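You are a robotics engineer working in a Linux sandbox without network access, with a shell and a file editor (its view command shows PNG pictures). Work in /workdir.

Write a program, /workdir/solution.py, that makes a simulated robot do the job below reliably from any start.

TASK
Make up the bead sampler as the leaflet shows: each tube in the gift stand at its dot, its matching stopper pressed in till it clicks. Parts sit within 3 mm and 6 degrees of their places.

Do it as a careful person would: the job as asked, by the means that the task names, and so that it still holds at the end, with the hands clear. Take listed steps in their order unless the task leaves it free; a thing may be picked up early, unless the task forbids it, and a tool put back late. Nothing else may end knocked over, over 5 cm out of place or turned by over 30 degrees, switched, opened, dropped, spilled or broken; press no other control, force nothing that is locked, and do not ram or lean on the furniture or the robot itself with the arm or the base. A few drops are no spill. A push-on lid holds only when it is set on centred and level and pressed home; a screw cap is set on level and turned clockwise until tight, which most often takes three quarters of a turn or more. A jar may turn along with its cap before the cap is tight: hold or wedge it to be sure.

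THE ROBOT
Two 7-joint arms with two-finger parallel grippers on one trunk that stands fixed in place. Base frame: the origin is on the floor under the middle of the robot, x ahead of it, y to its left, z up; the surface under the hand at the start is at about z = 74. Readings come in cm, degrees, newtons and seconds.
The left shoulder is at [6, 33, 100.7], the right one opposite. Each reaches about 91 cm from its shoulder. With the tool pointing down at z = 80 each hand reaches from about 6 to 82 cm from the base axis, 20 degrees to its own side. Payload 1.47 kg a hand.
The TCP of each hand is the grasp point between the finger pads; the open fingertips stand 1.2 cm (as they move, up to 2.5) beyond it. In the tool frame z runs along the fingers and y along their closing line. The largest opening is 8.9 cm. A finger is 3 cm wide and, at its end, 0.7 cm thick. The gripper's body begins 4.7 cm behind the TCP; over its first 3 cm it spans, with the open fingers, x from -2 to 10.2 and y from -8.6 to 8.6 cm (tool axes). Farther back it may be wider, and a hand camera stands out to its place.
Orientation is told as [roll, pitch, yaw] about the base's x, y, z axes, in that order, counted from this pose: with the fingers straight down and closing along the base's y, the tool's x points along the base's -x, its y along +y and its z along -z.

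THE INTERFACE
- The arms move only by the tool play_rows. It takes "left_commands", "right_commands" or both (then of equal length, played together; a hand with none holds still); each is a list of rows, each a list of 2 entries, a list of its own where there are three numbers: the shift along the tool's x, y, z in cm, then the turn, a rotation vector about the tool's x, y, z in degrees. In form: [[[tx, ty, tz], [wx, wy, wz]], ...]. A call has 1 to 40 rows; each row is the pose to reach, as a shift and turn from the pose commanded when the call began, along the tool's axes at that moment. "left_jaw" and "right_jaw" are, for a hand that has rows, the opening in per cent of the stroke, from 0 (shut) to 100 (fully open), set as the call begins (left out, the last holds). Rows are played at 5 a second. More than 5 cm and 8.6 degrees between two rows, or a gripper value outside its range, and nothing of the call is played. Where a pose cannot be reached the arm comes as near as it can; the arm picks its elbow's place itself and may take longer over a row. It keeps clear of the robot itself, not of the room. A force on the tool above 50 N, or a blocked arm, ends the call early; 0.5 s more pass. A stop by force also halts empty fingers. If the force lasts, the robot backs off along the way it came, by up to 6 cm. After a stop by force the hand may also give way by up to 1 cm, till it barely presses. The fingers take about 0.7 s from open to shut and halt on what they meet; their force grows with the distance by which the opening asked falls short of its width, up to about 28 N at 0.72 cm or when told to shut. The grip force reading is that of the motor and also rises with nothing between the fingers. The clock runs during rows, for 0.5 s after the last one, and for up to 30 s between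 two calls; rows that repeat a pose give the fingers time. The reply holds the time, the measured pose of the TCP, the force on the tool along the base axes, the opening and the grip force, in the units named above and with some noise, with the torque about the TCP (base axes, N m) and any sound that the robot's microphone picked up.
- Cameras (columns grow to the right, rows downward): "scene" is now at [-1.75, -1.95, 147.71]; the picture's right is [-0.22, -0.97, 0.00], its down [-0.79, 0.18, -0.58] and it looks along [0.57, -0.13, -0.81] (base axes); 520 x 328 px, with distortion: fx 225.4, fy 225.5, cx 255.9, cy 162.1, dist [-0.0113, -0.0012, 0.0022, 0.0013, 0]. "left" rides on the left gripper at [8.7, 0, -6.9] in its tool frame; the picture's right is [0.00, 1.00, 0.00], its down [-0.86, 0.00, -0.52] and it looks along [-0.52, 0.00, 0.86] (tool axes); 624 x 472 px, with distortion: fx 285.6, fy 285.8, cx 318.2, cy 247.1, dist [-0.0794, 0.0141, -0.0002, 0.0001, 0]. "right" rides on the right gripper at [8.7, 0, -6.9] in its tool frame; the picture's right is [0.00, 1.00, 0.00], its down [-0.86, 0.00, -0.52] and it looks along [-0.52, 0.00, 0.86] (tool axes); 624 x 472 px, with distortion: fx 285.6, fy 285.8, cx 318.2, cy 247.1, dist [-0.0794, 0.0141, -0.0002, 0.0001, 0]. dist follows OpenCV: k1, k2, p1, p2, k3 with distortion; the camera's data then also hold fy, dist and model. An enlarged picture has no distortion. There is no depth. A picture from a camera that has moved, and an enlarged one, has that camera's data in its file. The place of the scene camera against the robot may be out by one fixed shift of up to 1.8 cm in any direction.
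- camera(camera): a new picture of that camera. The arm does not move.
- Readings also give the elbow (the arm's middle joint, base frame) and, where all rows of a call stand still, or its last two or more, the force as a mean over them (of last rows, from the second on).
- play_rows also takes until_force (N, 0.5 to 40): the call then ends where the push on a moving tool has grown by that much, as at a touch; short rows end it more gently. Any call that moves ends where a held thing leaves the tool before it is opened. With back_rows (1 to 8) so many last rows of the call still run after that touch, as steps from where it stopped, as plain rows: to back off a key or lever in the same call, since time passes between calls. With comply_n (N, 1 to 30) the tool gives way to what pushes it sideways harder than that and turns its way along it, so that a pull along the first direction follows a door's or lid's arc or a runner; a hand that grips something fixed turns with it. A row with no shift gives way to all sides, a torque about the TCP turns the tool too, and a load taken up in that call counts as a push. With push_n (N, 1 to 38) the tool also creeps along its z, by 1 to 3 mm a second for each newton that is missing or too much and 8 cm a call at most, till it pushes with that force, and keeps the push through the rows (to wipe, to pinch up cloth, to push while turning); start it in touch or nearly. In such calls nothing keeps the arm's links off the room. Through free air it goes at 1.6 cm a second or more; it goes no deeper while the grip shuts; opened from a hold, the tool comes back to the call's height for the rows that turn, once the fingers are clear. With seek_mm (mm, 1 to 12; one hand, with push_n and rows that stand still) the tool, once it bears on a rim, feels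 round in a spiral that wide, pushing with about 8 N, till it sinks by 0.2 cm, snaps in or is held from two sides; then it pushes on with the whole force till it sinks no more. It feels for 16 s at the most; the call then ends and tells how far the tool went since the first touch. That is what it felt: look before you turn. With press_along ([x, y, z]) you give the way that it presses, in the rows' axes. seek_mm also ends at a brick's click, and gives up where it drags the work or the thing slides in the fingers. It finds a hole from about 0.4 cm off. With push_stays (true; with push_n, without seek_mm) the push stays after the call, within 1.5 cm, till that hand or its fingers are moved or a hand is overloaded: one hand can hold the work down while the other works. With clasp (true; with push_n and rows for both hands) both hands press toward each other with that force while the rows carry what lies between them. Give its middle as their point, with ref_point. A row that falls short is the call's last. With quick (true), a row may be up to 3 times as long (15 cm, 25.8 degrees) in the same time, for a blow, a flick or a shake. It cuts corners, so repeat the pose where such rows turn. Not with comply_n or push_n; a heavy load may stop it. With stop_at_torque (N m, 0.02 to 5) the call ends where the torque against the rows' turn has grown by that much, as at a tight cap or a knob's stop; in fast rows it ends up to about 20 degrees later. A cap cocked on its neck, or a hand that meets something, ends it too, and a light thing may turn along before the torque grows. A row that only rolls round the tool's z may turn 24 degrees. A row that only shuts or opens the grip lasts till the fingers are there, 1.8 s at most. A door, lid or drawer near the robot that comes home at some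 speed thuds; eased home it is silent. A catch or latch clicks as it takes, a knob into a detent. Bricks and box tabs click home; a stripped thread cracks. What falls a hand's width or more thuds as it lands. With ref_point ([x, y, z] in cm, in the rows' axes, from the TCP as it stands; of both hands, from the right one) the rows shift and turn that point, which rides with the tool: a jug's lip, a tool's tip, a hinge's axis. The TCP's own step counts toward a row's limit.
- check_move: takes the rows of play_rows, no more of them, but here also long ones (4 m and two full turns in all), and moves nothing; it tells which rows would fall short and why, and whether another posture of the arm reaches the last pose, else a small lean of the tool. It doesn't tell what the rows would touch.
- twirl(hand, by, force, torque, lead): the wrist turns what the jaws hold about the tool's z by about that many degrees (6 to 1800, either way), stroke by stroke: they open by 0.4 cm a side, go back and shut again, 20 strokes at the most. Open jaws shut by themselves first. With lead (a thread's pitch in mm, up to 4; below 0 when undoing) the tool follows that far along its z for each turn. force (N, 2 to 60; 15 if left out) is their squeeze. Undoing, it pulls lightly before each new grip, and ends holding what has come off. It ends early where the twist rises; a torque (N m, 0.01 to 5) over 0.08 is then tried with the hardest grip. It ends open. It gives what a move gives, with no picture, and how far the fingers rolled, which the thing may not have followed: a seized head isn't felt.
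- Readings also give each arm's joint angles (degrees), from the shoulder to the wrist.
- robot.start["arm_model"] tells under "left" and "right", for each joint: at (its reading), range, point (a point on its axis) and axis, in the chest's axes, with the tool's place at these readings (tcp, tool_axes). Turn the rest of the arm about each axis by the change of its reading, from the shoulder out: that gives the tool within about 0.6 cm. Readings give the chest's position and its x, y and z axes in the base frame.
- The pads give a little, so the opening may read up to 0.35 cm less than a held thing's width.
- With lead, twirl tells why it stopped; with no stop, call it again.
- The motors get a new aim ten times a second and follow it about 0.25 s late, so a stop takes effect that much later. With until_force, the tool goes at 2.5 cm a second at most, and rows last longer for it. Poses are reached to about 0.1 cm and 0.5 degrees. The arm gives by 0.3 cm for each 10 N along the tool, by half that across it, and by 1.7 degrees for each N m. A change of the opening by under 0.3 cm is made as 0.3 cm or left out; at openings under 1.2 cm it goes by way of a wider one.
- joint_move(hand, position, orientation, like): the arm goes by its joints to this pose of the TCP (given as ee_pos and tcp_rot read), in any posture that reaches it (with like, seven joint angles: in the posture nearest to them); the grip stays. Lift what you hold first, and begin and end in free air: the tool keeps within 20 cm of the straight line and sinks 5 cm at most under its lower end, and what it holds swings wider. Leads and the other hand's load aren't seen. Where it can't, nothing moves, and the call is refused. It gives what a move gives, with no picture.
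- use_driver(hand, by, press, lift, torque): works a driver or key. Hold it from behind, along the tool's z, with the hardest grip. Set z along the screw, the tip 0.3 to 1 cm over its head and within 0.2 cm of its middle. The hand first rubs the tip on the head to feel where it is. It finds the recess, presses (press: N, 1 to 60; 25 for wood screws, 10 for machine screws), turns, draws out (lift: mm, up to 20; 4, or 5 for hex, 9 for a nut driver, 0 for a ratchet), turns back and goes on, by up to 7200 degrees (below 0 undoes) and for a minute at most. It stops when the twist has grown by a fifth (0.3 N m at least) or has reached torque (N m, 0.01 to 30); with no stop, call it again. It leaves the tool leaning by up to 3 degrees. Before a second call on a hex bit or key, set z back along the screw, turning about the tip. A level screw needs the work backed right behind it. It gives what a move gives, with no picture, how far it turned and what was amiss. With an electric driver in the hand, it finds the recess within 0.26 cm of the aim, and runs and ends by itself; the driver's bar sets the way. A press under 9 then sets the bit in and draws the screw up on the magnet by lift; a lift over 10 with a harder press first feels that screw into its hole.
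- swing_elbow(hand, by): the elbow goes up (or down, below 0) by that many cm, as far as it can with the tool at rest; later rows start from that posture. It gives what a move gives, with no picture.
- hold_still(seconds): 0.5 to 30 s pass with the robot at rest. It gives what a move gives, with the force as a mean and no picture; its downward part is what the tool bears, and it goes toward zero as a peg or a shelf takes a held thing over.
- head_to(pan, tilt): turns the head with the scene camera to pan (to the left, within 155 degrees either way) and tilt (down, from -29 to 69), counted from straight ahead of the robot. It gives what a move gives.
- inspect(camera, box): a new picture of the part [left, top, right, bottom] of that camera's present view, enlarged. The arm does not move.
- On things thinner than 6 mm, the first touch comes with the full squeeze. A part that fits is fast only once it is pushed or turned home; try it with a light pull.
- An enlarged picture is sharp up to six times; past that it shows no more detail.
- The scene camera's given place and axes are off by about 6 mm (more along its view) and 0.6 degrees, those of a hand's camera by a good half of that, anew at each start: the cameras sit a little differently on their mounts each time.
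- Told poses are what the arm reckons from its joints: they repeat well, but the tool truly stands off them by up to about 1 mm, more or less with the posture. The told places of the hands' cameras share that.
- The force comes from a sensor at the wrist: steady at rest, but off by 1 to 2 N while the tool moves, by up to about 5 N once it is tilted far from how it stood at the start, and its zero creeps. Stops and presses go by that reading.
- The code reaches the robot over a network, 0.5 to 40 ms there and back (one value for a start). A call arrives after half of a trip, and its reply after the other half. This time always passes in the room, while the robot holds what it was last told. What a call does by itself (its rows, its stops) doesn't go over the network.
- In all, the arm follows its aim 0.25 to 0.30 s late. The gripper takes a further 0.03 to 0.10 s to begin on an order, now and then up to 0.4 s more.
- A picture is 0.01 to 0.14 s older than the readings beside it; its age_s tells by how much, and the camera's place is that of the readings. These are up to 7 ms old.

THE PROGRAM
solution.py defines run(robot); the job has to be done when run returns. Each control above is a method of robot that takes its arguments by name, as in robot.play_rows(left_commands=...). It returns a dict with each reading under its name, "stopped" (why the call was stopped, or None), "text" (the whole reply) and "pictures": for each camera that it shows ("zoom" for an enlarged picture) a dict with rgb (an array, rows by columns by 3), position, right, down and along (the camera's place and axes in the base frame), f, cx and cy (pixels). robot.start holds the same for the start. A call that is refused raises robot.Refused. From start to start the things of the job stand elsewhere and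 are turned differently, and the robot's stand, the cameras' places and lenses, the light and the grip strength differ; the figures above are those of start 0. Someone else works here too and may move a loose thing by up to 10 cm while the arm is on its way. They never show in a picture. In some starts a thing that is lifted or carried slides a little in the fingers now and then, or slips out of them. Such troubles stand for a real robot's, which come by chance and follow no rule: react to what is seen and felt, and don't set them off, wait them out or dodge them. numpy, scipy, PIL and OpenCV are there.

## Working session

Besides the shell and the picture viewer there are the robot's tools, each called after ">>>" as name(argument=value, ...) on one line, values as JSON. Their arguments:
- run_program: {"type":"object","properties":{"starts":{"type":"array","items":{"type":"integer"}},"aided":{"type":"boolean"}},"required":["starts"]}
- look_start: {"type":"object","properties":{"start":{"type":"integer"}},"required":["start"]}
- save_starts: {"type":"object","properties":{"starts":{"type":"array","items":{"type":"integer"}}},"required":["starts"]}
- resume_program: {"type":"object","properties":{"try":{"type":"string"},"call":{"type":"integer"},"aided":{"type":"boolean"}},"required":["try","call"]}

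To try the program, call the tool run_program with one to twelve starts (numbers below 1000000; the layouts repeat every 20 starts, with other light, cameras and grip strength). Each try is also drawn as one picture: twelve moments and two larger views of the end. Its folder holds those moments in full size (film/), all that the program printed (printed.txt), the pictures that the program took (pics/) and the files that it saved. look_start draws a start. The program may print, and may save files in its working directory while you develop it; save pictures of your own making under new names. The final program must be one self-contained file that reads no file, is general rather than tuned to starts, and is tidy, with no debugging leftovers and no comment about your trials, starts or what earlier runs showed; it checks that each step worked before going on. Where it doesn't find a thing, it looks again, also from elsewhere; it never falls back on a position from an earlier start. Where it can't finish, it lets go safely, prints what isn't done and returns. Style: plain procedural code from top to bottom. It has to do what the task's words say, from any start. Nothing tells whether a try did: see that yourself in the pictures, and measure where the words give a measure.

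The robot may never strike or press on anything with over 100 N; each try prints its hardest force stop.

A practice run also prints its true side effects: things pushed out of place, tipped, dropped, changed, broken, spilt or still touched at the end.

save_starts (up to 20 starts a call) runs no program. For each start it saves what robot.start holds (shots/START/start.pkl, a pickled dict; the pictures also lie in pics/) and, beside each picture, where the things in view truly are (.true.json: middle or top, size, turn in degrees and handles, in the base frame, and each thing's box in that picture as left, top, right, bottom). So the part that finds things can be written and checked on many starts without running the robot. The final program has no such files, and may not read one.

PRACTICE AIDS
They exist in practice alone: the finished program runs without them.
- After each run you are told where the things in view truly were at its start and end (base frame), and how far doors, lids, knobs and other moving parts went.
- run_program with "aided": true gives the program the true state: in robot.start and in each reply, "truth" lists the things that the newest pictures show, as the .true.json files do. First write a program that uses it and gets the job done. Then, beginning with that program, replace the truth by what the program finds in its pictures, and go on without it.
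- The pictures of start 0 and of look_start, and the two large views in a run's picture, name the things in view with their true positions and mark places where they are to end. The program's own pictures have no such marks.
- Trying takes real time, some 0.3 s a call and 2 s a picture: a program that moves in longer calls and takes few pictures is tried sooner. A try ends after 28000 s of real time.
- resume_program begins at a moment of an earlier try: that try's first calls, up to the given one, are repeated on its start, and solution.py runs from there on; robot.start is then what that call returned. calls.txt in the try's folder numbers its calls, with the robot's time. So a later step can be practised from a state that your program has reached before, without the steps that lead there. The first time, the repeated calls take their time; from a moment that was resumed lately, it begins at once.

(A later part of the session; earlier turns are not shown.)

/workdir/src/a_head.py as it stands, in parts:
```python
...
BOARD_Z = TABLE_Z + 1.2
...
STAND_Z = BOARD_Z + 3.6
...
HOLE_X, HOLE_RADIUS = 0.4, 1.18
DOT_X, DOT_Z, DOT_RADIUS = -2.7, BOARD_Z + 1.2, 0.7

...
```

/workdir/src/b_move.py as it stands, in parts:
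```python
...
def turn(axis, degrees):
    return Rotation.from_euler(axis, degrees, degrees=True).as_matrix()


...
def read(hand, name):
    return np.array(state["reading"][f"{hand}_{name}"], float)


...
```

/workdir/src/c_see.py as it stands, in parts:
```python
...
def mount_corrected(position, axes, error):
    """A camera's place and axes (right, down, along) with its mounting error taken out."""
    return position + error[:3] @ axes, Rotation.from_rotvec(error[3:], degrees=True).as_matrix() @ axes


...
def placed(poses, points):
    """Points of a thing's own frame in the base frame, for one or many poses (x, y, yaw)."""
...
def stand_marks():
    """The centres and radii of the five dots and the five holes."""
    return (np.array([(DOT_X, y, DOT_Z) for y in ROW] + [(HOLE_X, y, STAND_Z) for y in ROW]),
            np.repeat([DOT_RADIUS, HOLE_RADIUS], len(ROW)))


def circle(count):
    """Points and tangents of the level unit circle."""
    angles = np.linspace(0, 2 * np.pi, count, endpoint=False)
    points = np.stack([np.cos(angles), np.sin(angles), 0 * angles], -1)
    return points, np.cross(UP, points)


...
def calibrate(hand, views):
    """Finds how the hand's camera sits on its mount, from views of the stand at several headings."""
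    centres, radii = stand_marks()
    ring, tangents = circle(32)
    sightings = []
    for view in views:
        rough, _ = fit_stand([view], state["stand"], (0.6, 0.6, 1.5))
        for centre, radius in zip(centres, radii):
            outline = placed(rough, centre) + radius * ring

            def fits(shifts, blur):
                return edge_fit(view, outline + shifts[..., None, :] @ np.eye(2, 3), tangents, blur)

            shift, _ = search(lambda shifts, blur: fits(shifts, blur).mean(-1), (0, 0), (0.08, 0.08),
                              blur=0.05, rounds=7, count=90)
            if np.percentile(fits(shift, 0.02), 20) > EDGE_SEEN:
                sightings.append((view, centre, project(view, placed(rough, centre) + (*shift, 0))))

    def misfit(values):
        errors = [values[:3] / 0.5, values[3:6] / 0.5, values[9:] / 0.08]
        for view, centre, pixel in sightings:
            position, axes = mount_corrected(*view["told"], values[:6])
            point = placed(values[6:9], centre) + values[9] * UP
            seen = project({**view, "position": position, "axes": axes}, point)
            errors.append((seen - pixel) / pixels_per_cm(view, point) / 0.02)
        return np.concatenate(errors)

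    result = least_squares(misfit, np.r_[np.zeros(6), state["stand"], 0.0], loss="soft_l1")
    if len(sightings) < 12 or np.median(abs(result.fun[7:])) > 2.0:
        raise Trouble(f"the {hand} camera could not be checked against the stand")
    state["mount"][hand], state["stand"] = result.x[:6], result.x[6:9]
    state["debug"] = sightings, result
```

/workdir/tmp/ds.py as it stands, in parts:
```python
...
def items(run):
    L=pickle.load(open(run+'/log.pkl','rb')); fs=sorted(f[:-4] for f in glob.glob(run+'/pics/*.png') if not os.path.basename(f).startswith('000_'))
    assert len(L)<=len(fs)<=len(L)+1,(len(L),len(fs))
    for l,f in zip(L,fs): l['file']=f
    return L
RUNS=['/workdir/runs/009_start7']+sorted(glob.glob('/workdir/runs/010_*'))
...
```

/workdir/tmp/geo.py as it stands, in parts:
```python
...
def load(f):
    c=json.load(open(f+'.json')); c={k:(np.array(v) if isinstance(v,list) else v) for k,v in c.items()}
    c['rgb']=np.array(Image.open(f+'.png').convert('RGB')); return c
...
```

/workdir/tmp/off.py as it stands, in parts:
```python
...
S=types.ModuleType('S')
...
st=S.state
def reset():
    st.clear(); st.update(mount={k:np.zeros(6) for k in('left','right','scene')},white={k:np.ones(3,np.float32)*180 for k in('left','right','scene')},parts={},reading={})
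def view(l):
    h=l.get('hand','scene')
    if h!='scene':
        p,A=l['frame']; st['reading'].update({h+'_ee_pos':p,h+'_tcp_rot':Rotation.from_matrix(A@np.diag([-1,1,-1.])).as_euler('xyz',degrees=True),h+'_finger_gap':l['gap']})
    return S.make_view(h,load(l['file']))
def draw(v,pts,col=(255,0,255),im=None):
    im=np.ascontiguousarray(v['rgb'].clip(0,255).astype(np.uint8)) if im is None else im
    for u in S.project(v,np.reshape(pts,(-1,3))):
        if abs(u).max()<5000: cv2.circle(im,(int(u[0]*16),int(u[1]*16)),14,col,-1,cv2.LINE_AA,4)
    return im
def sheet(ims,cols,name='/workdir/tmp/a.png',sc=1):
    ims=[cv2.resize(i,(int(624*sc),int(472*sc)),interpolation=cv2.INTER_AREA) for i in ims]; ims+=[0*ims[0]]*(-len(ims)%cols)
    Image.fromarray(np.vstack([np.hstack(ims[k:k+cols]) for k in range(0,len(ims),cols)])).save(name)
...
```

```bash
cd /workdir && cat src/aided.py; for f in ds.py off.py t1.py mont.py tr.py; do echo "#### $f"; cat tmp/$f; done
```

```text
import pickle, time
LOG=[]
def truth(reply):
    for t in reply.get('truth',[]): state['truth'][t['name']]=t
def snap(hand, tag, at=None, size=8.0):
    if at is None: r=call('camera',camera=hand)
    else:
        p,A=tool_frame(hand); q=A.T@(at-p)-(8.7,0,-6.9)
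        d=q@(-0.518,0,0.856); u=318+286*q[1]/d; v=247+286*(q@(-0.856,0,-0.518))/d; h=max(40,286*size/2/d)
        u=np.clip(u,h*1.32,624-h*1.32); v=np.clip(v,h,472-h)
        r=call('inspect',camera=hand,box=[int(u-h*1.32),int(v-h),int(u+h*1.32),int(v+h)])
    truth(r)
    LOG.append(dict(tag=tag,hand=hand,frame=tool_frame(hand),gap=float(read(hand,'finger_gap')),truth={t['name']:t for t in r['truth']},known=dict(state['truth'])))
    pickle.dump(LOG,open('log.pkl','wb'))
def tname(kind,colour): return colour+(' bead tube' if kind=='tube' else ' stopper')
def sync():
    T=state['truth']
    s=T['walnut gift stand']; state['stand']=np.array([*s['centre'][:2],s['yaw']+90])
    state['board']=np.array(T['cream project board']['centre'][:2]); state['order']=list(COLOURS)
    for k in HALF:
        for c in COLOURS:
            t=T.get(tname(k,c))
            if t:
                ax=turn('z',t['yaw'])@turn('x',t['tilt'] if t['tilt']>20 else 0)@UP
                state['parts'][k,c]=dict(kind=k,colour=c,centre=np.array(t['centre']),axis=ax)
def inhand(hand,k,c,tag):
    t=state['truth'][tname(k,c)]; p,A=tool_frame(hand)
    print('   ',tag,'in hand',np.round(A.T@(np.array(t['centre'])-p),2),'tilt',t['tilt'],'lean %.1f'%tool_pose(hand)[2],'gap',read(hand,'finger_gap'),read(hand,'finger_force'))
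def look_pose(hand,target,offset,height,heading=None):
    for lean in (0,10,20,30,40):
        for hd in sorted(headings(hand),key=lambda h:abs(h-(SIDE[hand]*60 if heading is None else heading))):
            pose=(np.array([*target[:2],height])+turn('z',hd)@offset,hd,lean)
            s=strain(hand,pose)
            if s is not None and s<0.9 and clearance(pose,hand_points(8.9),prisms(None))>1.0: return pose
    return look_pose(hand,target+np.r_[unit(shoulder(hand)[:2]-target[:2]),0],offset,height+0.5)
def run(robot):
    state.update(robot=robot,reading=robot.start,busy=None,truth={},parts={})
    truth(robot.start)
    for h in SIDE: park(h)
    0 and print([ (read(h,'joint angles'),read(h,'elbow')) for h in SIDE])
    r=call('camera',camera='scene'); truth(r); LOG.append(dict(tag='scene',truth={t['name']:t for t in r['truth']}))
    travel('left',(np.array([44.,14,104]),30,0)); snap('left','first')
    sync()
    for h in ('left','right'):
        s=SIDE[h]
        for dx,dy,hd in ((-8,24,25),(-2,20,80),(-4,32,130)):
            p=np.array([state['board'][0]+dx,state['board'][1]+s*dy,101])
            travel(h,(p,s*hd,0)); snap(h,'survey')
        c=np.array([*state['stand'][:2],94.]); 
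        while strain(h,(c,s*90,0)) is None or strain(h,(c,s*90,0))>0.5: c[:2]+=unit(shoulder(h)[:2]-c[:2])
        for hd in (170,90,10):
            travel(h,(c,s*hd,0)); snap(h,'cal')
    sync()
    for k in ('tube','stopper'):
      for c in reversed(COLOURS) if k=='tube' else COLOURS:
       for attempt in range(2):
        try:
            part=state['parts'][k,c]
            h='left' if k=='tube' else 'right'
            for off in ((-2,6,0),(-2,-6,0)):
                travel(h,look_pose(h,part['centre'],np.array(off,float),91),gap=8.9); snap(h,f'look {k} {c}',part['centre'],11 if k=='tube' else 8)
            sync(); 
            if np.linalg.norm(state['parts'][k,c]['centre']-part['centre'])>0.3: print('MOVED at look',k,c,part['centre'],state['parts'][k,c]['centre'])
            part=state['parts'][k,c]
            t0=time.process_time(); plan=plan_to_seat(part)
            if plan is None: print(k,c,'no plan',part); break
            h,grasp,placing=plan
            print(k,c,'t',state['reading']['time'],h,np.round(grasp[0],1),np.round(grasp[1:]),np.round(placing[1:]),'plan %.1fs'%(time.process_time()-t0))
            travel(h,raised(grasp,6),gap=open_gap(k)+1); snap(h,f'hover {k} {c}',part['centre'],11 if k=='tube' else 7); sync()
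            if np.linalg.norm(state['parts'][k,c]['centre']-part['centre'])>0.3: print('MOVED at hover',k,c,part['centre'],state['parts'][k,c]['centre']); continue
            set_fingers(h,open_gap(k))
            if lower(h,grasp,3.0,0.5): print('touch on descent',read(h,'ee_pos'),grasp[0])
            g=set_fingers(h,0)
            hold=held_as(tool_pose(h),part['centre'],part['axis'])
            snap(h,f'grip {k} {c}',part['centre'],10 if k=='tube' else 6); inhand(h,k,c,'grip')
            if g<1.5: print('missed'); set_fingers(h,4); sync(); continue
            goal=pose_for(hold,seat_of(part),placing[1])
            up=4.5 if k=='tube' else 4.0
            travel(h,raised(goal,up+3),hang=hang_of(part))
            snap(h,f'over {k} {c}'); inhand(h,k,c,'over'); sync()
            if read(h,'finger_gap')<1.5: print('LOST',state['truth'][tname(k,c)]); set_fingers(h,8); snap(h,'lost'); sync(); continue
            move(h,raised(goal,up))
            p,A=tool_frame(h); snap(h,f'held {k} {c}',p+A@(hold[0],0,hold[1]-(k=='stopper')*-1.0),10 if k=='tube' else 7); inhand(h,k,c,'held'); sync()
            hold2=held_as(tool_pose(h),state['parts'][k,c]['centre'],UP); hold2[2]=hold[2]
            seat=seat_of(part)
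            if k=='stopper': seat[:2]=state['parts']['tube',c]['centre'][:2]
            goal=pose_for(hold2,seat,placing[1])
            move(h,raised(goal,3.3 if k=='tube' else 1.4))
            lower(h,raised(goal,-0.4),3.0,0.25); print('    down',np.round(read(h,'ee_pos')-goal[0],2),read(h,'wrist_force'))
            if read(h,'ee_pos')[2]-goal[0][2]>0.5:
                p,A=tool_frame(h); r=play(h,[[[0,0,0],[0,0,0]]]*4,push_n=6,seek_mm=5,press_along=(A.T@-UP).tolist()); print('    seek',r['stopped'],np.round(read(h,'ee_pos')-goal[0],2),r['text'][-200:])
            if k=='stopper':
                p,A=tool_frame(h); opts=dict(comply_n=1)
                r=play(h,[[[0,0,0],[0,0,0]]]*8,push_n=23,press_along=(A.T@-UP).tolist(),**opts); print('    press',opts,np.round(read(h,'ee_pos')-goal[0],2),read(h,'wrist_force'),'snap' in r['text'])
            if k=='stopper' and c in ('red','yellow','blue'):
                for i in range(2):
                    p,A=tool_frame(h); play(h,[[(A.T@UP*0.4).tolist(),[0,0,0]]]*2); print('    back',np.round(read(h,'ee_pos')-goal[0],2),read(h,'wrist_force'))
                    if read(h,'wrist_force')[2]<3: break
            set_fingers(h,WIDTH[k]+0.9)
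            p0=tool_pose(h)
            for i in range(2):
                try: move(h,raised(p0,6)); break
                except Trouble: print('    short',np.round(read(h,'ee_pos')-p0[0],2))
            if 1: snap(h,f'placed {k} {c}'); sync()
            print('    end',np.round(state['parts'][k,c]['centre']-seat_of(part),2),state['truth'][tname(k,c)]['tilt'],state['stand'])
            break
        except Trouble as e: print('TROUBLE',k,c,e)
    for h in SIDE: park(h)
    print(' '*3000)
#### ds.py
import glob,pickle,os,sys
sys.path.insert(0,'/workdir/tmp')
from geo import load
def items(run):
    L=pickle.load(open(run+'/log.pkl','rb')); fs=sorted(f[:-4] for f in glob.glob(run+'/pics/*.png') if not os.path.basename(f).startswith('000_'))
    assert len(L)<=len(fs)<=len(L)+1,(len(L),len(fs))
    for l,f in zip(L,fs): l['file']=f
    return L
RUNS=['/workdir/runs/009_start7']+sorted(glob.glob('/workdir/runs/010_*'))
def pick(tag,runs=RUNS): return [l for r in runs for l in items(r) if l['tag'].startswith(tag)]
#### off.py
import sys,types,json,pickle,time,numpy as np,cv2,glob,os
sys.path.insert(0,'/workdir/tmp')
from geo import load
from ds import *
from PIL import Image
from scipy.spatial.transform import Rotation
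S=types.ModuleType('S')
exec(compile(''.join(open(f).read() for f in sorted(glob.glob('/workdir/src/[a-e]_*.py'))),'sol','exec'),S.__dict__)
st=S.state
def reset():
    st.clear(); st.update(mount={k:np.zeros(6) for k in('left','right','scene')},white={k:np.ones(3,np.float32)*180 for k in('left','right','scene')},parts={},reading={})
def view(l):
    h=l.get('hand','scene')
    if h!='scene':
        p,A=l['frame']; st['reading'].update({h+'_ee_pos':p,h+'_tcp_rot':Rotation.from_matrix(A@np.diag([-1,1,-1.])).as_euler('xyz',degrees=True),h+'_finger_gap':l['gap']})
    return S.make_view(h,load(l['file']))
def draw(v,pts,col=(255,0,255),im=None):
    im=np.ascontiguousarray(v['rgb'].clip(0,255).astype(np.uint8)) if im is None else im
    for u in S.project(v,np.reshape(pts,(-1,3))):
        if abs(u).max()<5000: cv2.circle(im,(int(u[0]*16),int(u[1]*16)),14,col,-1,cv2.LINE_AA,4)
    return im
def sheet(ims,cols,name='/workdir/tmp/a.png',sc=1):
    ims=[cv2.resize(i,(int(624*sc),int(472*sc)),interpolation=cv2.INTER_AREA) for i in ims]; ims+=[0*ims[0]]*(-len(ims)%cols)
    Image.fromarray(np.vstack([np.hstack(ims[k:k+cols]) for k in range(0,len(ims),cols)])).save(name)
np.set_printoptions(precision=2,suppress=True,linewidth=170)
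#### t1.py
from off import *
out={}; res=[]
for r in RUNS:
    reset(); L=items(r); T=L[8]['known']; t0=time.time()
    sc=view(L[0]); b,q=S.find_board([sc],(55,-3,0),(9,8,6)); lf,ql=S.find_leaflet(sc,b)
    tb=np.array(T['cream project board']['centre'][:2]); tl=T.get('leaflet')
    print(r[-12:],'board',b-[*tb,0],'%.2f'%q,'leaf',lf-[*(np.array(tl['centre'][:2])-S.turn('z',tl['yaw']+90)[:2,0]*9.65+b[:2]-tb),tl['yaw']+90] if tl else lf,'%.2f'%ql)
    st['board']=b
    for h in S.SIDE:
        sv=[view(l) for l in L if l['tag']=='survey' and l['hand']==h]; cv=[view(l) for l in L if l['tag']=='cal' and l['hand']==h]
        S.take_white(sv,b)
        S.find_stand(sv+cv); s0=st['stand'].copy()
        S.calibrate(h,cv); sg,rs=st['debug']
        sv=[view(l) for l in L if l['tag']=='survey' and l['hand']==h]
        b2,q2=S.find_board(sv,b,(1.5,1.5,1))
        print('  ',h,s0-[*tb,0],''.join(c[0] for c in st['order']),'cal',rs.x[:6],rs.x[6:9]-[*tb,0],'dz %.2f'%rs.x[9],len(sg),'rms %.2f'%np.sqrt(np.mean(rs.fun[7:]**2)),'board',b2-[*tb,0],'%.2f'%q2)
        res.append([(v['told'],v['f'],v['middle'],c,p) for v,c,p in sg]+[rs.x])
    out[r]=dict(mount=dict(st['mount']),white=dict(st['white']),board=b2,stand=st['stand'])
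print(time.time()-t0)
pickle.dump((out,res),open('cal.pkl','wb'))
#### mont.py
import sys
from PIL import Image, ImageDraw
out=sys.argv[1]; cols=int(sys.argv[2]); sc=float(sys.argv[3]); fs=sys.argv[4:]
ims=[Image.open(f).convert('RGB') for f in fs]
w=int(max(i.width for i in ims)*sc); h=int(max(i.height for i in ims)*sc)
W=Image.new('RGB',(w*cols,h*((len(ims)+cols-1)//cols)))
for k,(i,f) in enumerate(zip(ims,fs)):
    i=i.resize((int(i.width*sc),int(i.height*sc)),Image.LANCZOS)
    ImageDraw.Draw(i).text((3,3),'/'.join(f.split('/')[-3::2]) if f.count('/')>1 else f,fill=(255,0,255))
    W.paste(i,(w*(k%cols),h*(k//cols)))
W.save(out)
#### tr.py
import json,glob,sys,pickle
def truth(s):
    d={}
    for f in sorted(glob.glob(f'/workdir/shots/{s}/pics/*.true.json')):
        for t in json.load(open(f))['things']: d[t['name']]=t
    return d
if __name__=='__main__':
  for s in sys.argv[1:]:
    d=truth(s); st=pickle.load(open(f'/workdir/shots/{s}/start.pkl','rb'))
    print('---',s, st['left_ee_pos'],st['right_ee_pos'])
    for n in ['cream project board','walnut gift stand','leaflet']:
        if n in d: print(' ',n,d[n]['centre'],d[n]['yaw'],d[n]['foot_top_z'],d[n]['size'])
    print('  tubes',' '.join(f"{n[:3]}{t['centre']}" for n,t in d.items() if 'tube' in n))
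    print('  stop ',' '.join(f"{n[:3]}{t['centre']}{'' if t['tilt']==0 else t['tilt']}" for n,t in d.items() if 'stopper' in n))
    print('  other',[n for n in d if 'tube' not in n and 'stopper' not in n and n not in ['cream project board','walnut gift stand','leaflet']])
```

```bash
cd /workdir/tmp && sed -i 's/np.median(abs(result.fun\[7:\])) > 2.0/np.median(abs(result.fun[7:])) > 20.0/' ../src/c_see.py && time python3 t1.py; cat geo.py; nproc
```

```text
s/009_start7 board [-1.59  1.79 -0.44] 0.43 leaf [ 0.4  -0.29 -1.25] 0.65
   left [2.6  0.01 0.38] roygb cal [ 0.26  0.03  0.5  -0.04  0.45  0.26] [2.5  0.21 0.39] dz 0.03 27 rms 2.25 board [-0.06 -0.18 -0.16] 0.30
   right [ 2.51  0.12 -0.11] roygb cal [-0.54  0.26 -0.17 -0.37 -1.07 -0.36] [2.52 0.13 0.18] dz 0.03 30 rms 4.50 board [-0.11  0.49  0.4 ] 0.38
s/010_start0 board [ 0.84 -0.93  0.78] 0.48 leaf [ 1.13  0.08 -0.4 ] 0.82
   left [ 2.64  0.   -0.01] roygb cal [ 0.3   0.07  0.71 -0.58  0.68  0.26] [2.6  0.01 0.14] dz 0.05 30 rms 4.39 board [ 0.31 -0.35  0.24] 0.32
   right [ 2.6  -0.04  0.07] roygb cal [-0.27  0.16  0.11 -0.63 -0.43 -0.32] [ 2.48 -0.03 -0.36] dz 0.04 30 rms 4.01 board [ 0.42  0.25 -0.78] 0.38
/010_start10 board [-1.69 -1.63  0.52] 0.46 leaf [ 0.32  0.7  -0.44] 0.76
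   left [1.78 0.45 0.43] roygb cal [-0.01  1.03 -0.15 -0.9   0.46  0.29] [2.52 0.15 0.29] dz 0.01 30 rms 2.49 board [-0.06 -0.14 -0.3 ] 0.32
   right [2.42 0.27 0.1 ] roygb cal [-0.44  0.33  0.55 -0.55 -0.67 -0.43] [2.45 0.07 0.07] dz 0.05 30 rms 4.58 board [-0.01  0.49 -0.13] 0.36
/010_start18 board [ 0.18 -2.1  -1.14] 0.56 leaf [ 0.96 -0.2  -1.17] 0.80
   left [ 1.9   0.15 -0.01] roygb cal [ 0.18  0.5  -0.46 -0.89  1.53  0.43] [ 2.42  0.03 -0.49] dz 0.01 28 rms 4.07 board [-0.22 -0.44 -0.8 ] 0.38
   right [ 2.69  0.2  -1.34] roygb cal [-0.67  0.12  0.78 -0.55 -0.43 -0.35] [ 2.36 -0.01 -0.03] dz 0.04 29 rms 3.95 board [-0.02  0.44 -0.08] 0.38
/010_start22 board [1.83 2.54 0.43] 0.40 leaf [ 1.12 -0.14 -1.48] 0.80
   left [ 2.5 -0.2 -0. ] roygb cal [0.58 0.11 0.15 0.   0.81 1.02] [ 2.52 -0.04  0.55] dz 0.03 28 rms 2.81 board [ 0.45 -0.36  0.4 ] 0.35
   right [ 2.58 -0.05 -0.1 ] roygb cal [-0.32  0.13  0.3  -0.79 -1.   -0.53] [ 2.55  0.05 -0.15] dz 0.04 29 rms 4.13 board [ 0.23  0.34 -0.04] 0.40
/010_start25 board [ 0.18  0.77 -0.08] 0.56 leaf [0.09 0.31 0.04] 0.75
   left [2.46 0.1  0.03] roygb cal [ 0.46  0.27  0.33 -0.9   1.33  0.56] [2.46 0.04 0.09] dz 0.04 30 rms 4.83 board [ 0.28 -0.31  0.36] 0.34
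   right [2.44 0.33 0.85] roygb cal [-0.55  0.38  0.74 -0.39 -1.02 -0.38] [2.65 0.04 0.41] dz 0.05 30 rms 4.63 board [0.11 0.41 0.26] 0.39
s/010_start3 board [-0.67 -1.27  0.16] 0.55 leaf [ 0.72  0.03 -0.53] 0.92
   left [ 2.6  -0.25  0.05] roygb cal [ 0.26  0.33  0.46 -0.38  0.68  0.39] [ 2.56 -0.03  0.78] dz 0.03 30 rms 3.07 board [ 0.63 -0.39  1.3 ] 0.28
   right [ 2.3  -0.01 -0.52] roygb cal [-0.43  0.63 -0.2  -0.67 -1.25 -0.52] [ 2.54 -0.06  0.02] dz 0.02 29 rms 3.52 board [0.08 0.36 0.37] 0.37
/010_start34 board [-1.55 -0.32 -0.14] 0.42 leaf [ 1.07  0.14 -0.7 ] 0.57
   left [ 2.49  0.01 -0.05] roygb cal [ 0.31  0.24 -0.07 -0.55  0.9   0.37] [ 2.54 -0.01 -0.12] dz 0.03 29 rms 4.08 board [-0.03 -0.34 -1.08] 0.28
   right [2.26 0.38 0.63] roygb cal [-0.47  0.59  0.97 -0.82 -1.19 -0.41] [2.54 0.06 0.28] dz 0.04 30 rms 4.31 board [-0.09  0.49  0.4 ] 0.38
s/010_start8 board [-0.95 -0.76 -0.03] 0.54 leaf [0.88 0.04 0.11] 0.91
   left [ 2.54 -0.05  0.02] roygb cal [ 0.22  0.21  0.38 -0.66  0.95  0.29] [ 2.58 -0.04  0.17] dz 0.04 30 rms 4.29 board [ 0.35 -0.44  0.42] 0.36
   right [2.34 0.31 0.65] roygb cal [-0.67  0.54  0.56 -0.74 -0.9  -0.51] [ 2.49 -0.07 -0.31] dz 0.03 29 rms 3.54 board [ 0.2   0.3  -0.13] 0.34
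3.856593370437622
import json, numpy as np, cv2
from PIL import Image
def load(f):
    c=json.load(open(f+'.json')); c={k:(np.array(v) if isinstance(v,list) else v) for k,v in c.items()}
    c['rgb']=np.array(Image.open(f+'.png').convert('RGB')); return c
def K(c): return np.array([[c['f'],0,c['cx']],[0,c.get('fy',c['f']),c['cy']],[0,0,1.]])
def rays(c,uv):
    uv=np.array(uv,float).reshape(-1,1,2)
    n=cv2.undistortPoints(uv,K(c),np.array(c.get('dist',np.zeros(5)),float)).reshape(-1,2)
    return n[:,:1]*c['right']+n[:,1:]*c['down']+c['along']
def onz(c,uv,z):
    d=rays(c,uv); t=(z-c['position'][2])/d[:,2]; return c['position']+d*t[:,None]
def proj(c,P):
    P=np.array(P,float); sh=P.shape[:-1]; q=(P.reshape(-1,3)-c['position'])@np.array([c['right'],c['down'],c['along']]).T
    x=q[:,0]/q[:,2]; y=q[:,1]/q[:,2]; k1,k2,p1,p2,k3=c.get('dist',np.zeros(5)); r=x*x+y*y
    g=1+k1*r+k2*r*r+k3*r**3
    u=x*g+2*p1*x*y+p2*(r+2*x*x); v=y*g+p1*(r+2*y*y)+2*p2*x*y
    return np.stack([u*c['f']+c['cx'],v*c.get('fy',c['f'])+c['cy']],1).reshape(*sh,2)
def ortho(c,z,x0,x1,y0,y1,ppc):
    xs=x1-np.arange(int((x1-x0)*ppc))/ppc; ys=y1-np.arange(int((y1-y0)*ppc))/ppc
    X,Y=np.meshgrid(xs,ys,indexing='ij'); uv=proj(c,np.stack([X,Y,np.full_like(X,z)],-1)).astype(np.float32)
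    return cv2.remap(c['rgb'],uv[...,0],uv[...,1],cv2.INTER_CUBIC)
2
real	0m39.891s
user	0m39.779s
sys	0m1.335s
```

```bash
cd /workdir/tmp && cat > t2.py <<'E'
from off import *
from scipy.optimize import least_squares
out,res=pickle.load(open('cal.pkl','rb'))
# joint fit with per-mark free geometry
marks={}
for r in res:
    for s in r[:-1]: marks[tuple(s[3])]=0
keys=sorted(marks); print(keys)
def geom(g,c):
    if c[0]<-1: return np.array([g[0],c[1]/4.2*g[1],g[2]])
    return np.array([g[3],c[1]/4.2*g[4],g[5]])
def f(x,detail=False):
    g=x[:6]; E=[]; D=[]
    for k,r in enumerate(res):
        v=x[6+9*k:15+9*k]
        E+= [v[:3]/0.5,v[3:6]/0.5]
        for told,ff,mid,c,p in r[:-1]:
            pos,ax=S.mount_corrected(*told,v[:6]); pt=S.placed(v[6:9],geom(g,c))
            q=(pt-pos)@ax.T; e=(mid+ff*q[:2]/q[2]-p)*q[2]/ff
            E.append(e/0.02); D.append((k,*c[:2],*e,*p))
    E.append([(g[3]-0.4)/0.001])
    return np.array(D) if detail else np.concatenate(E)
x0=np.r_[-2.7,4.2,76.4,0.4,4.2,78.8,np.concatenate([r[-1][:9] for r in res])]
from scipy.sparse import lil_matrix
r=least_squares(f,x0,loss='soft_l1',max_nfev=15)
print(r.x[:6]); D=f(r.x,True); print('rms',np.sqrt((D[:,3:5]**2).mean()),np.median(abs(D[:,3:5])))
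for k in range(len(res)): print(r.x[6+9*k:15+9*k],np.sqrt((D[D[:,0]==k,3:5]**2).mean()).round(3))
E
time python3 t2.py
```

```text
[(np.float64(-2.7), np.float64(-8.4), np.float64(76.4)), (np.float64(-2.7), np.float64(-4.2), np.float64(76.4)), (np.float64(-2.7), np.float64(0.0), np.float64(76.4)), (np.float64(-2.7), np.float64(4.2), np.float64(76.4)), (np.float64(-2.7), np.float64(8.4), np.float64(76.4)), (np.float64(0.4), np.float64(-8.4), np.float64(78.8)), (np.float64(0.4), np.float64(-4.2), np.float64(78.8)), (np.float64(0.4), np.float64(0.0), np.float64(78.8)), (np.float64(0.4), np.float64(4.2), np.float64(78.8)), (np.float64(0.4), np.float64(8.4), np.float64(78.8))]
[-2.82  4.18 76.63  0.4   4.18 78.8 ]
rms 0.042031799650692085 0.016761037219393655
[  0.23   0.07   0.46  -0.01   0.4    0.23  67.56 -11.77   0.37] 0.013
[ -0.51   0.24  -0.16  -0.33  -1.    -0.29  67.57 -11.86   0.17] 0.052
[  0.27   0.04   0.73  -0.56   0.6    0.22  52.64 -12.01   0.12] 0.044
[ -0.23   0.15   0.12  -0.6   -0.35  -0.24  52.55 -12.02  -0.38] 0.044
[-0.01  1.03 -0.18 -0.83  0.43  0.28 62.57 -6.85  0.29] 0.024
[-0.41  0.32  0.57 -0.52 -0.61 -0.35 62.51 -6.92  0.05] 0.051
[ 0.14  0.48 -0.46 -0.84  1.45  0.34 52.46  3.01 -0.46] 0.047
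[-0.65  0.1   0.81 -0.54 -0.37 -0.25 52.41  3.   -0.07] 0.036
[ 0.55  0.1   0.16  0.04  0.74  0.92 57.57 -2.05  0.59] 0.027
[-0.29  0.11  0.31 -0.76 -0.92 -0.46 57.59 -1.94 -0.17] 0.043
[ 0.44  0.26  0.35 -0.86  1.28  0.49 47.53 -6.97  0.13] 0.059
[-0.52  0.38  0.75 -0.37 -0.96 -0.32 47.72 -6.96  0.4 ] 0.053
[ 0.23  0.32  0.45 -0.33  0.6   0.33 47.63 -2.04  0.78] 0.025
[-0.4   0.63 -0.2  -0.63 -1.19 -0.44 47.59 -2.05 -0.01] 0.036
[ 0.29  0.22 -0.06 -0.52  0.82  0.33 57.58 -2.03 -0.12] 0.045
[-0.43  0.58  0.99 -0.8  -1.11 -0.37 57.6  -1.93  0.3 ] 0.04
[ 0.19  0.19  0.39 -0.63  0.87  0.22 57.63  2.95  0.17] 0.049
[-0.64  0.52  0.55 -0.7  -0.82 -0.43 57.54  2.94 -0.34] 0.034
real	0m29.395s
user	0m30.642s
sys	0m0.120s
```

```bash
cd /workdir/tmp && cat > t3.py <<'E'
from off import *
out,res=pickle.load(open('cal.pkl','rb'))
r=RUNS[5]; reset(); st.update(out[r]); L=items(r); ims=[]
k=RUNS.index(r)*2
for j,h in enumerate(S.SIDE):
    for l in L:
        if l['tag']=='cal' and l['hand']==h:
            v=view(l); c,rad=S.stand_marks(); ring,_=S.circle(24)
            im=draw(v,S.placed(res[k+j][-1][6:9],(c[:,None]+rad[:,None,None]*ring).reshape(-1,3)))
            for told,ff,mid,cc,p in res[k+j][:-1]:
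                if np.allclose(told[0],v['told'][0]): cv2.circle(im,(int(p[0]*16),int(p[1]*16)),24,(0,255,255),-1,cv2.LINE_AA,4)
            ims.append(im)
sheet(ims,3,sc=1)
E
python3 t3.py
```

```text
(no output)
```

View /workdir/tmp/a.png

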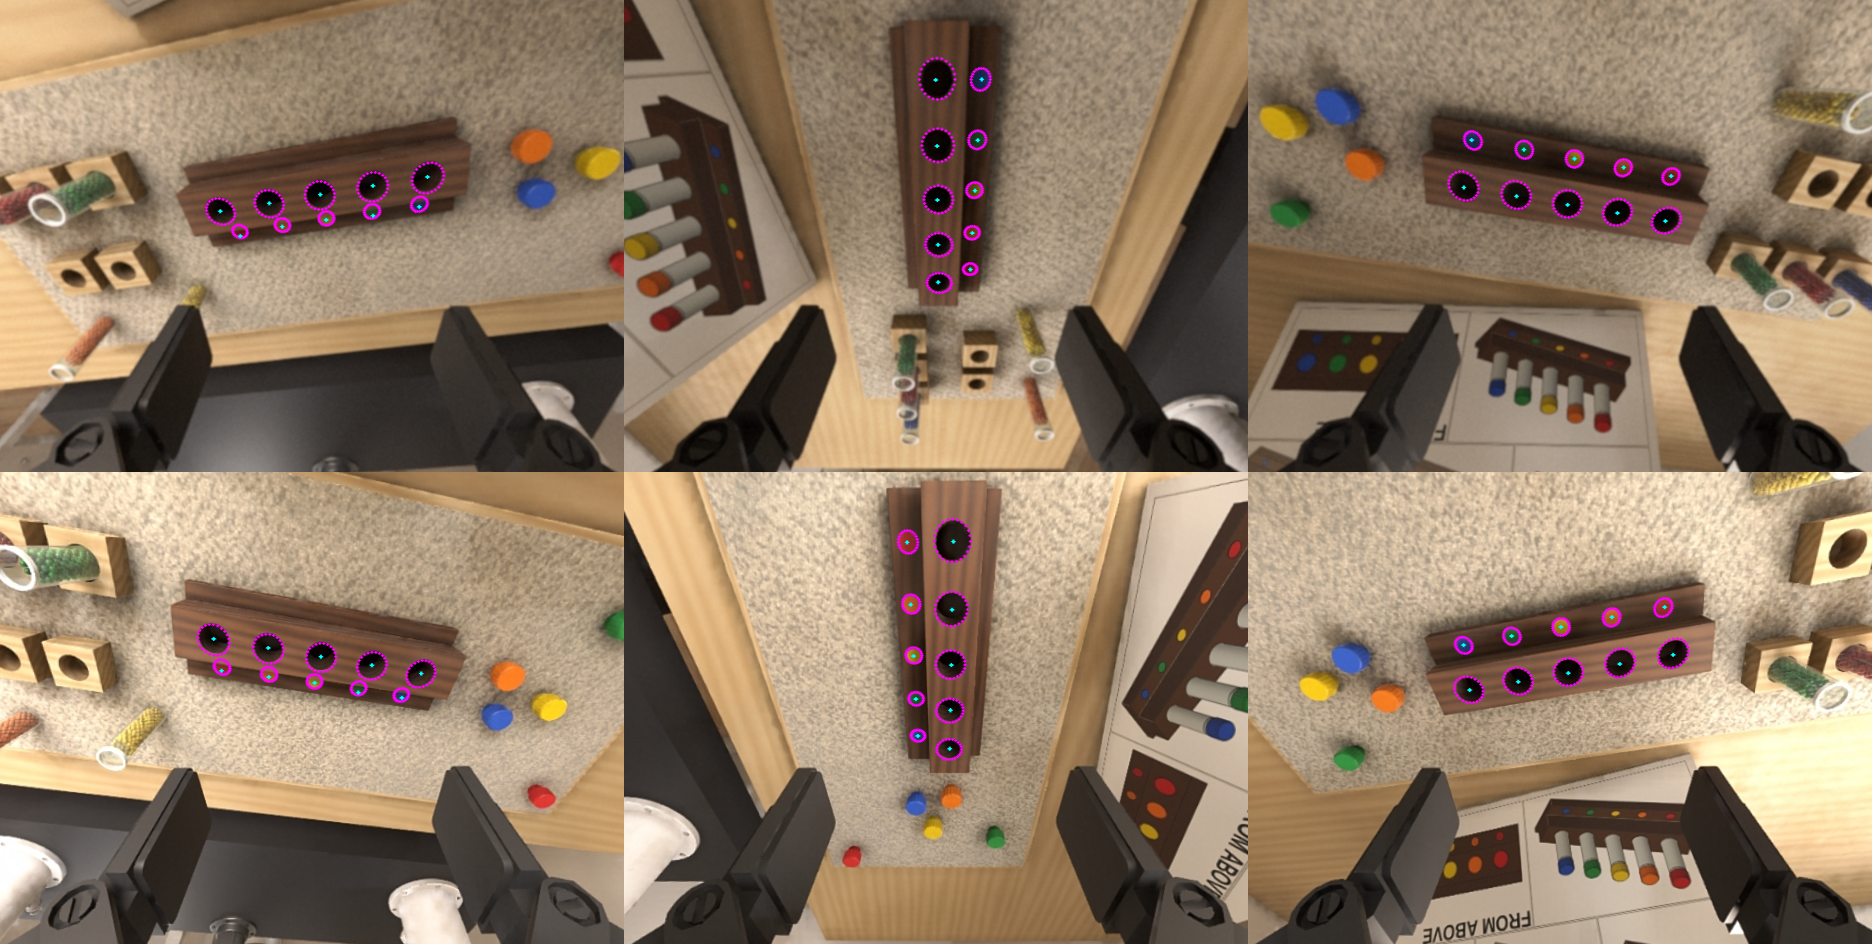

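```bash
cd /workdir/tmp && python3 - <<'E'
s=open('../src/c_see.py').read()
s=s.replace('''        for centre, radius in zip(centres, radii):
            outline = placed(rough, centre) + radius * ring
''','''        for centre, radius in zip(centres, radii):
            sight = turn("z", -rough[2]) @ (view["position"] - placed(rough, centre))
            if centre[2] < STAND_Z and sight[0] > 0.15 * sight[2]:
                continue
            outline = placed(rough, centre) + radius * ring
''')
open('../src/c_see.py','w').write(s)
s=open('../src/a_head.py').read()
s=s.replace('-2.7, BOARD_Z + 1.2, 0.7','-2.8, BOARD_Z + 1.3, 0.7')
open('../src/a_head.py','w').write(s)
E
python3 t1.py | grep cal | cut -c1-140; python3 t2.py
```

```text
   left [2.65 0.01 0.59] roygb cal [0.22 0.03 0.38 0.06 0.4  0.2 ] [2.58 0.2  0.29] dz 0.02 27 rms 1.20 board [-0.09 -0.03 -0.43] 0.32
   right [ 2.55  0.13 -0.12] roygb cal [-0.26  0.06 -0.25  0.11 -0.48 -0.16] [2.59 0.13 0.14] dz -0.00 25 rms 0.90 board [-0.19  0.41  0.91]
   left [2.64 0.   0.03] roygb cal [ 0.09 -0.12  0.63 -0.1   0.25  0.02] [2.66 0.   0.06] dz 0.02 25 rms 1.04 board [ 0.2  -0.29  0.24] 0.32
   right [ 2.62 -0.05  0.03] roygb cal [-0.09  0.07  0.03 -0.37 -0.1   0.02] [ 2.55 -0.03 -0.22] dz 0.01 25 rms 1.15 board [0.09 0.29 0.23] 
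   left [1.79 0.46 0.38] roygb cal [-0.11  0.68 -0.32 -0.01  0.25  0.19] [2.59 0.14 0.17] dz -0.00 25 rms 0.93 board [ 0.2  -0.01  0.53] 0.3
   right [2.47 0.28 0.  ] roygb cal [-0.19  0.17  0.48 -0.11 -0.17 -0.09] [2.52 0.06 0.19] dz 0.01 25 rms 1.00 board [-0.09  0.43 -0.25] 0.3
   left [ 1.98  0.11 -0.22] roygb cal [-0.16  0.31 -0.53 -0.44  0.81  0.29] [ 2.47  0.03 -0.29] dz -0.01 25 rms 1.04 board [-0.14 -0.3  -0.2
   right [ 2.8   0.17 -0.75] roygb cal [-0.42  0.03  0.71 -0.31  0.09 -0.02] [ 2.42 -0.01  0.02] dz 0.02 25 rms 1.07 board [-0.11  0.47  0. 
   left [ 2.55 -0.2   0.24] roygb cal [0.28 0.03 0.09 0.24 0.25 0.34] [ 2.57 -0.04  0.18] dz 0.01 25 rms 0.96 board [ 0.12 -0.29  0.2 ] 0.35
   right [ 2.59 -0.05 -0.05] roygb cal [-0.08 -0.02  0.23 -0.42 -0.5  -0.28] [ 2.6   0.05 -0.11] dz 0.01 25 rms 0.96 board [ 0.43  0.21 -0.5
   left [2.47 0.11 0.03] roygb cal [ 0.18  0.09  0.26 -0.42  0.76  0.19] [ 2.54  0.05 -0.02] dz 0.00 25 rms 1.08 board [ 0.08 -0.24  0.14] 0
   right [2.46 0.34 1.  ] roygb cal [-0.26  0.28  0.66 -0.08 -0.38 -0.27] [2.73 0.03 0.28] dz 0.02 25 rms 0.94 board [0.03 0.21 0.48] 0.40
   left [ 2.61 -0.25  0.14] roygb cal [ 0.02  0.2   0.36 -0.    0.18  0.16] [ 2.63 -0.04  0.75] dz 0.01 25 rms 1.03 board [ 0.49 -0.25  0.91
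   right [ 2.41  0.03 -0.64] roygb cal [-0.15  0.49 -0.29 -0.3  -0.65 -0.39] [ 2.6  -0.06 -0.14] dz -0.00 25 rms 1.07 board [-0.05  0.28  0.
   left [ 2.52  0.01 -0.09] roygb cal [ 0.07  0.05 -0.15 -0.09  0.38  0.19] [ 2.59 -0.02 -0.13] dz 0.00 25 rms 1.01 board [-0.04 -0.31 -0.91
   right [2.3  0.38 0.79] roygb cal [-0.21  0.55  0.93 -0.68 -0.64 -0.29] [2.61 0.06 0.19] dz -0.01 25 rms 1.17 board [-0.23  0.36  0.67] 0.
   left [ 2.55 -0.05  0.08] roygb cal [-0.09  0.08  0.3  -0.32  0.27  0.05] [ 2.64 -0.03  0.18] dz 0.01 25 rms 1.14 board [ 0.1  -0.24 -0.27
   right [2.37 0.32 0.62] roygb cal [-0.44  0.41  0.47 -0.42 -0.43 -0.28] [ 2.54 -0.06 -0.32] dz 0.01 25 rms 0.93 board [-0.08  0.24  0.4 ] 
[(np.float64(-2.8), np.float64(-8.4), np.float64(76.5)), (np.float64(-2.8), np.float64(-4.2), np.float64(76.5)), (np.float64(-2.8), np.float64(0.0), np.float64(76.5)), (np.float64(-2.8), np.float64(4.2), np.float64(76.5)), (np.float64(-2.8), np.float64(8.4), np.float64(76.5)), (np.float64(0.4), np.float64(-8.4), np.float64(78.8)), (np.float64(0.4), np.float64(-4.2), np.float64(78.8)), (np.float64(0.4), np.float64(0.0), np.float64(78.8)), (np.float64(0.4), np.float64(4.2), np.float64(78.8)), (np.float64(0.4), np.float64(8.4), np.float64(78.8))]
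[-2.81  4.19 76.67  0.4   4.18 78.85]
rms 0.012900809050223554 0.007757410381067517
[  0.16   0.06   0.37   0.09   0.26   0.12  67.56 -11.78   0.28] 0.011
[ -0.2    0.02  -0.28   0.3   -0.36  -0.09  67.59 -11.87   0.15] 0.011
[  0.04  -0.18   0.63   0.09   0.11  -0.05  52.66 -12.     0.05] 0.013
[ -0.02   0.03   0.03  -0.22   0.06   0.1   52.56 -12.02  -0.21] 0.015
[-0.12  0.67 -0.33  0.09  0.22  0.18 62.59 -6.85  0.17] 0.016
[-0.12  0.12  0.47  0.06 -0.03 -0.01 62.53 -6.93  0.2 ] 0.011
[-0.24  0.28 -0.54 -0.31  0.63  0.19 52.48  3.02 -0.31] 0.01
[-0.36 -0.02  0.71 -0.13  0.22  0.06 52.42  3.    0.03] 0.013
[ 0.22 -0.01  0.09  0.37  0.12  0.25 57.58 -2.04  0.16] 0.013
[-0.02 -0.07  0.21 -0.24 -0.37 -0.2  57.6  -1.94 -0.1 ] 0.011
[ 0.12  0.08  0.27 -0.34  0.63  0.12 47.54 -6.95 -0.02] 0.014
[-0.2   0.24  0.65  0.06 -0.24 -0.18 47.73 -6.97  0.29] 0.012
[-0.05  0.15  0.35  0.16  0.02  0.08 47.63 -2.04  0.73] 0.011
[-0.09  0.45 -0.3  -0.15 -0.53 -0.31 47.6  -2.05 -0.13] 0.014
[ 0.01  0.02 -0.16  0.05  0.26  0.13 57.6  -2.02 -0.15] 0.017
[-0.14  0.51  0.9  -0.51 -0.48 -0.19 57.61 -1.93  0.21] 0.012
[-0.16  0.04  0.3  -0.14  0.13 -0.02 57.65  2.97  0.16] 0.016
[-0.38  0.36  0.45 -0.23 -0.28 -0.2  57.55  2.94 -0.31] 0.011
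```

```bash
cd /workdir/tmp && sed -i 's/-2.8, BOARD_Z + 1.3, 0.7/-2.8, BOARD_Z + 1.42, 0.7/' ../src/a_head.py && grep -n "DOT_X, DOT_Z" ../src/a_head.py && grep -n "0.15 \* sight" ../src/c_see.py && python3 t1.py | grep cal | cut -c1-140 && python3 - <<'E'
from off import *
L=items(RUNS[5])
for l in L[14:30]: print(l['tag'],l['file'][-14:],l['gap'])
print(load(L[14]['file']).keys()); print(load(L[3]['file']).keys())
print({k:v for k,v in load(L[14]['file']).items() if k!='rgb'})
print(L[14]['truth'])
E
```

```text
28:DOT_X, DOT_Z, DOT_RADIUS = -2.8, BOARD_Z + 1.42, 0.7
278:            if centre[2] < STAND_Z and sight[0] > 0.15 * sight[2]:
   left [2.61 0.01 0.39] roygb cal [0.16 0.06 0.36 0.06 0.25 0.14] [2.57 0.2  0.29] dz 0.01 27 rms 0.71 board [-0.09 -0.01 -0.37] 0.32
   right [ 2.55  0.13 -0.17] roygb cal [-0.21 -0.06 -0.31  0.45 -0.37 -0.1 ] [2.58 0.13 0.15] dz -0.00 25 rms 0.69 board [-0.16  0.28  0.75]
   left [ 2.65 -0.01  0.01] roygb cal [ 0.04 -0.25  0.59  0.26  0.12 -0.04] [2.65 0.   0.06] dz 0.02 25 rms 0.74 board [ 0.22 -0.15  0.25] 0
   right [ 2.62 -0.04 -0.02] roygb cal [ 0.   -0.07 -0.01 -0.    0.09  0.13] [ 2.55 -0.03 -0.19] dz 0.01 25 rms 0.82 board [0.04 0.16 0.25] 
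   left [1.77 0.52 0.28] roygb cal [-0.11  0.63 -0.35  0.14  0.25  0.23] [2.59 0.14 0.21] dz -0.01 25 rms 0.80 board [0.29 0.04 0.68] 0.34
   right [ 2.48  0.29 -0.01] roygb cal [-0.13  0.05  0.44  0.22 -0.03 -0.03] [2.52 0.06 0.17] dz 0.01 25 rms 0.72 board [ 0.03  0.34 -0.48] 
   left [ 2.    0.07 -0.19] roygb cal [-0.27  0.19 -0.56 -0.14  0.56  0.22] [ 2.47  0.03 -0.26] dz -0.01 25 rms 0.74 board [-0.17 -0.16 -0.2
   right [ 2.8   0.18 -0.73] roygb cal [-0.34 -0.1   0.67  0.05  0.27  0.06] [ 2.42 -0.01  0.01] dz 0.01 25 rms 0.76 board [-0.14  0.41  0.1
   left [ 2.52 -0.21  0.21] roygb cal [ 0.22 -0.08  0.05  0.54  0.14  0.23] [ 2.57 -0.04  0.13] dz 0.01 25 rms 0.73 board [ 0.1  -0.23  0.08
   right [ 2.58 -0.05 -0.04] roygb cal [-0.01 -0.16  0.17 -0.06 -0.35 -0.19] [ 2.6   0.05 -0.09] dz 0.01 25 rms 0.65 board [ 0.26 -0.03 -0.0
   left [2.47 0.1  0.04] roygb cal [ 0.1   0.01  0.24 -0.2   0.56  0.16] [2.54 0.05 0.03] dz 0.00 25 rms 0.92 board [-0.02 -0.18 -0.32] 0.35
   right [2.45 0.34 1.02] roygb cal [-0.22  0.16  0.61  0.24 -0.28 -0.17] [2.73 0.03 0.32] dz 0.01 25 rms 0.70 board [-0.04  0.14  0.67] 0.4
   left [ 2.62 -0.26  0.21] roygb cal [-0.05  0.07  0.32  0.33  0.02  0.09] [ 2.63 -0.03  0.74] dz 0.00 25 rms 0.63 board [ 0.37 -0.15  0.52
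   right [ 2.42  0.06 -0.81] roygb cal [-0.09  0.37 -0.34  0.01 -0.52 -0.28] [ 2.59 -0.06 -0.1 ] dz -0.00 25 rms 0.82 board [-0.08  0.2   0.
   left [ 2.52  0.01 -0.06] roygb cal [ 0.01 -0.08 -0.19  0.25  0.24  0.13] [ 2.59 -0.02 -0.13] dz 0.01 25 rms 0.88 board [ 0.   -0.27 -0.82
   right [2.25 0.4  0.91] roygb cal [-0.13  0.43  0.88 -0.35 -0.44 -0.2 ] [2.61 0.06 0.2 ] dz -0.01 25 rms 0.76 board [-0.32  0.3   0.91] 0.
   left [ 2.55 -0.05  0.07] roygb cal [-0.16 -0.05  0.26  0.05  0.12 -0.02] [ 2.64 -0.03  0.17] dz 0.01 25 rms 0.82 board [ 0.15 -0.14 -0.14
   right [2.37 0.32 0.71] roygb cal [-0.37  0.3   0.42 -0.1  -0.25 -0.21] [ 2.54 -0.06 -0.32] dz 0.01 25 rms 0.64 board [-0.08  0.15  0.28] 
look tube blue /pics/043_zoom 8.87
look tube blue /pics/045_zoom 8.87
hover tube blue /pics/049_zoom 4.53
grip tube blue /pics/054_zoom 2.17
over tube blue /pics/056_left 2.17
held tube blue /pics/059_zoom 2.17
placed tube blue /pics/065_left 3.07
look tube green /pics/067_zoom 8.83
look tube green /pics/070_zoom 8.83
hover tube green /pics/073_zoom 4.5
grip tube green /pics/079_zoom 2.2
over tube green /pics/081_left 2.2
held tube green /pics/083_zoom 2.2
placed tube green /pics/090_left 3.13
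look tube yellow /pics/092_zoom 8.87
look tube yellow /pics/094_zoom 8.87
dict_keys(['position', 'right', 'down', 'along', 'f', 'cx', 'cy', 'age_s', 'rgb'])
dict_keys(['position', 'right', 'down', 'along', 'f', 'cx', 'cy', 'fy', 'dist', 'model', 'age_s', 'rgb'])
{'position': array([40.89, 15.64, 97.85]), 'right': array([-0.87,  0.5 , -0.  ]), 'down': array([0.42, 0.74, 0.52]), 'along': array([ 0.26,  0.45, -0.85]), 'f': 896.4, 'cx': 570.5, 'cy': 260.4, 'age_s': 0.039}
{'red bead tube': {'name': 'red bead tube', 'centre': [51.5, 16.5, 79.2], 'size': [2.2, 2.2, 7.5], 'yaw': -90.0, 'tilt': 0, 'foot_top_z': [75.5, 83.0]}, 'orange bead tube': {'name': 'orange bead tube', 'centre': [35.2, 21.6, 78.9], 'size': [2.2, 2.2, 7.5], 'yaw': 57.0, 'tilt': 0, 'foot_top_z': [75.2, 82.7]}, 'yellow bead tube': {'name': 'yellow bead tube', 'centre': [37.9, 8.6, 78.9], 'size': [2.2, 2.2, 7.5], 'yaw': -81.0, 'tilt': 0, 'foot_top_z': [75.2, 82.7]}, 'green bead tube': {'name': 'green bead tube', 'centre': [51.5, 11.0, 79.2], 'size': [2.2, 2.2, 7.5], 'yaw': -90.0, 'tilt': 0, 'foot_top_z': [75.5, 83.0]}, 'blue bead tube': {'name': 'blue bead tube', 'centre': [51.5, 22.0, 79.2], 'size': [2.2, 2.2, 7.5], 'yaw': -90.0, 'tilt': 0, 'foot_top_z': [75.5, 83.0]}, 'red stopper': {'name': 'red stopper', 'centre': [34.6, -36.1, 76.2], 'size': [2.4, 2.4, 2.1], 'yaw': 162.0, 'tilt': 0, 'foot_top_z': [75.2, 77.3]}, 'orange stopper': {'name': 'orange stopper', 'centre': [48.3, -24.2, 76.2], 'size': [2.4, 2.4, 2.1], 'yaw': 35.0, 'tilt': 0, 'foot_top_z': [75.2, 77.3]}, 'yellow stopper': {'name': 'yellow stopper', 'centre': [46.0, -29.8, 76.2], 'size': [2.4, 2.4, 2.1], 'yaw': 149.0, 'tilt': 0, 'foot_top_z': [75.2, 77.3]}, 'green stopper': {'name': 'green stopper', 'centre': [54.2, -31.8, 76.2], 'size': [2.4, 2.4,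 2.1], 'yaw': 44.0, 'tilt': 0, 'foot_top_z': [75.2, 77.3]}, 'blue stopper': {'name': 'blue stopper', 'centre': [44.1, -25.4, 76.2], 'size': [2.4, 2.4, 2.1], 'yaw': -90.0, 'tilt': 0, 'foot_top_z': [75.2, 77.3]}, 'cream project board': {'name': 'cream project board', 'centre': [45.0, -7.0, 75.8], 'size': [68.0, 30.0, 3.6], 'yaw': -90.0, 'tilt': 0, 'foot_top_z': [74.0, 77.6]}, 'walnut gift stand': {'name': 'walnut gift stand', 'centre': [47.5, -7.0, 77.0], 'size': [23.0, 7.8, 3.6], 'yaw': -90.0, 'tilt': 0, 'foot_top_z': [75.2, 78.8]}}
```

```bash
cd /workdir/tmp && python3 - <<'E'
from off import *
reset()
L=items(RUNS[5]); ims=[]
for l in L:
    if l['tag'].split()[1:]in(['tube','yellow'],['stopper','orange']): ims.append(load(l['file'])['rgb']); print(l['tag'],ims[-1].shape)
sheet(ims,4,sc=0.75)
E
```

```text
look tube yellow (471, 624, 3)
look tube yellow (471, 624, 3)
hover tube yellow (471, 624, 3)
grip tube yellow (471, 624, 3)
over tube yellow (472, 624, 3)
held tube yellow (471, 624, 3)
placed tube yellow (472, 624, 3)
look stopper orange (471, 624, 3)
look stopper orange (471, 624, 3)
hover stopper orange (471, 624, 3)
grip stopper orange (471, 624, 3)
over stopper orange (472, 624, 3)
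held stopper orange (471, 624, 3)
placed stopper orange (472, 624, 3)
```

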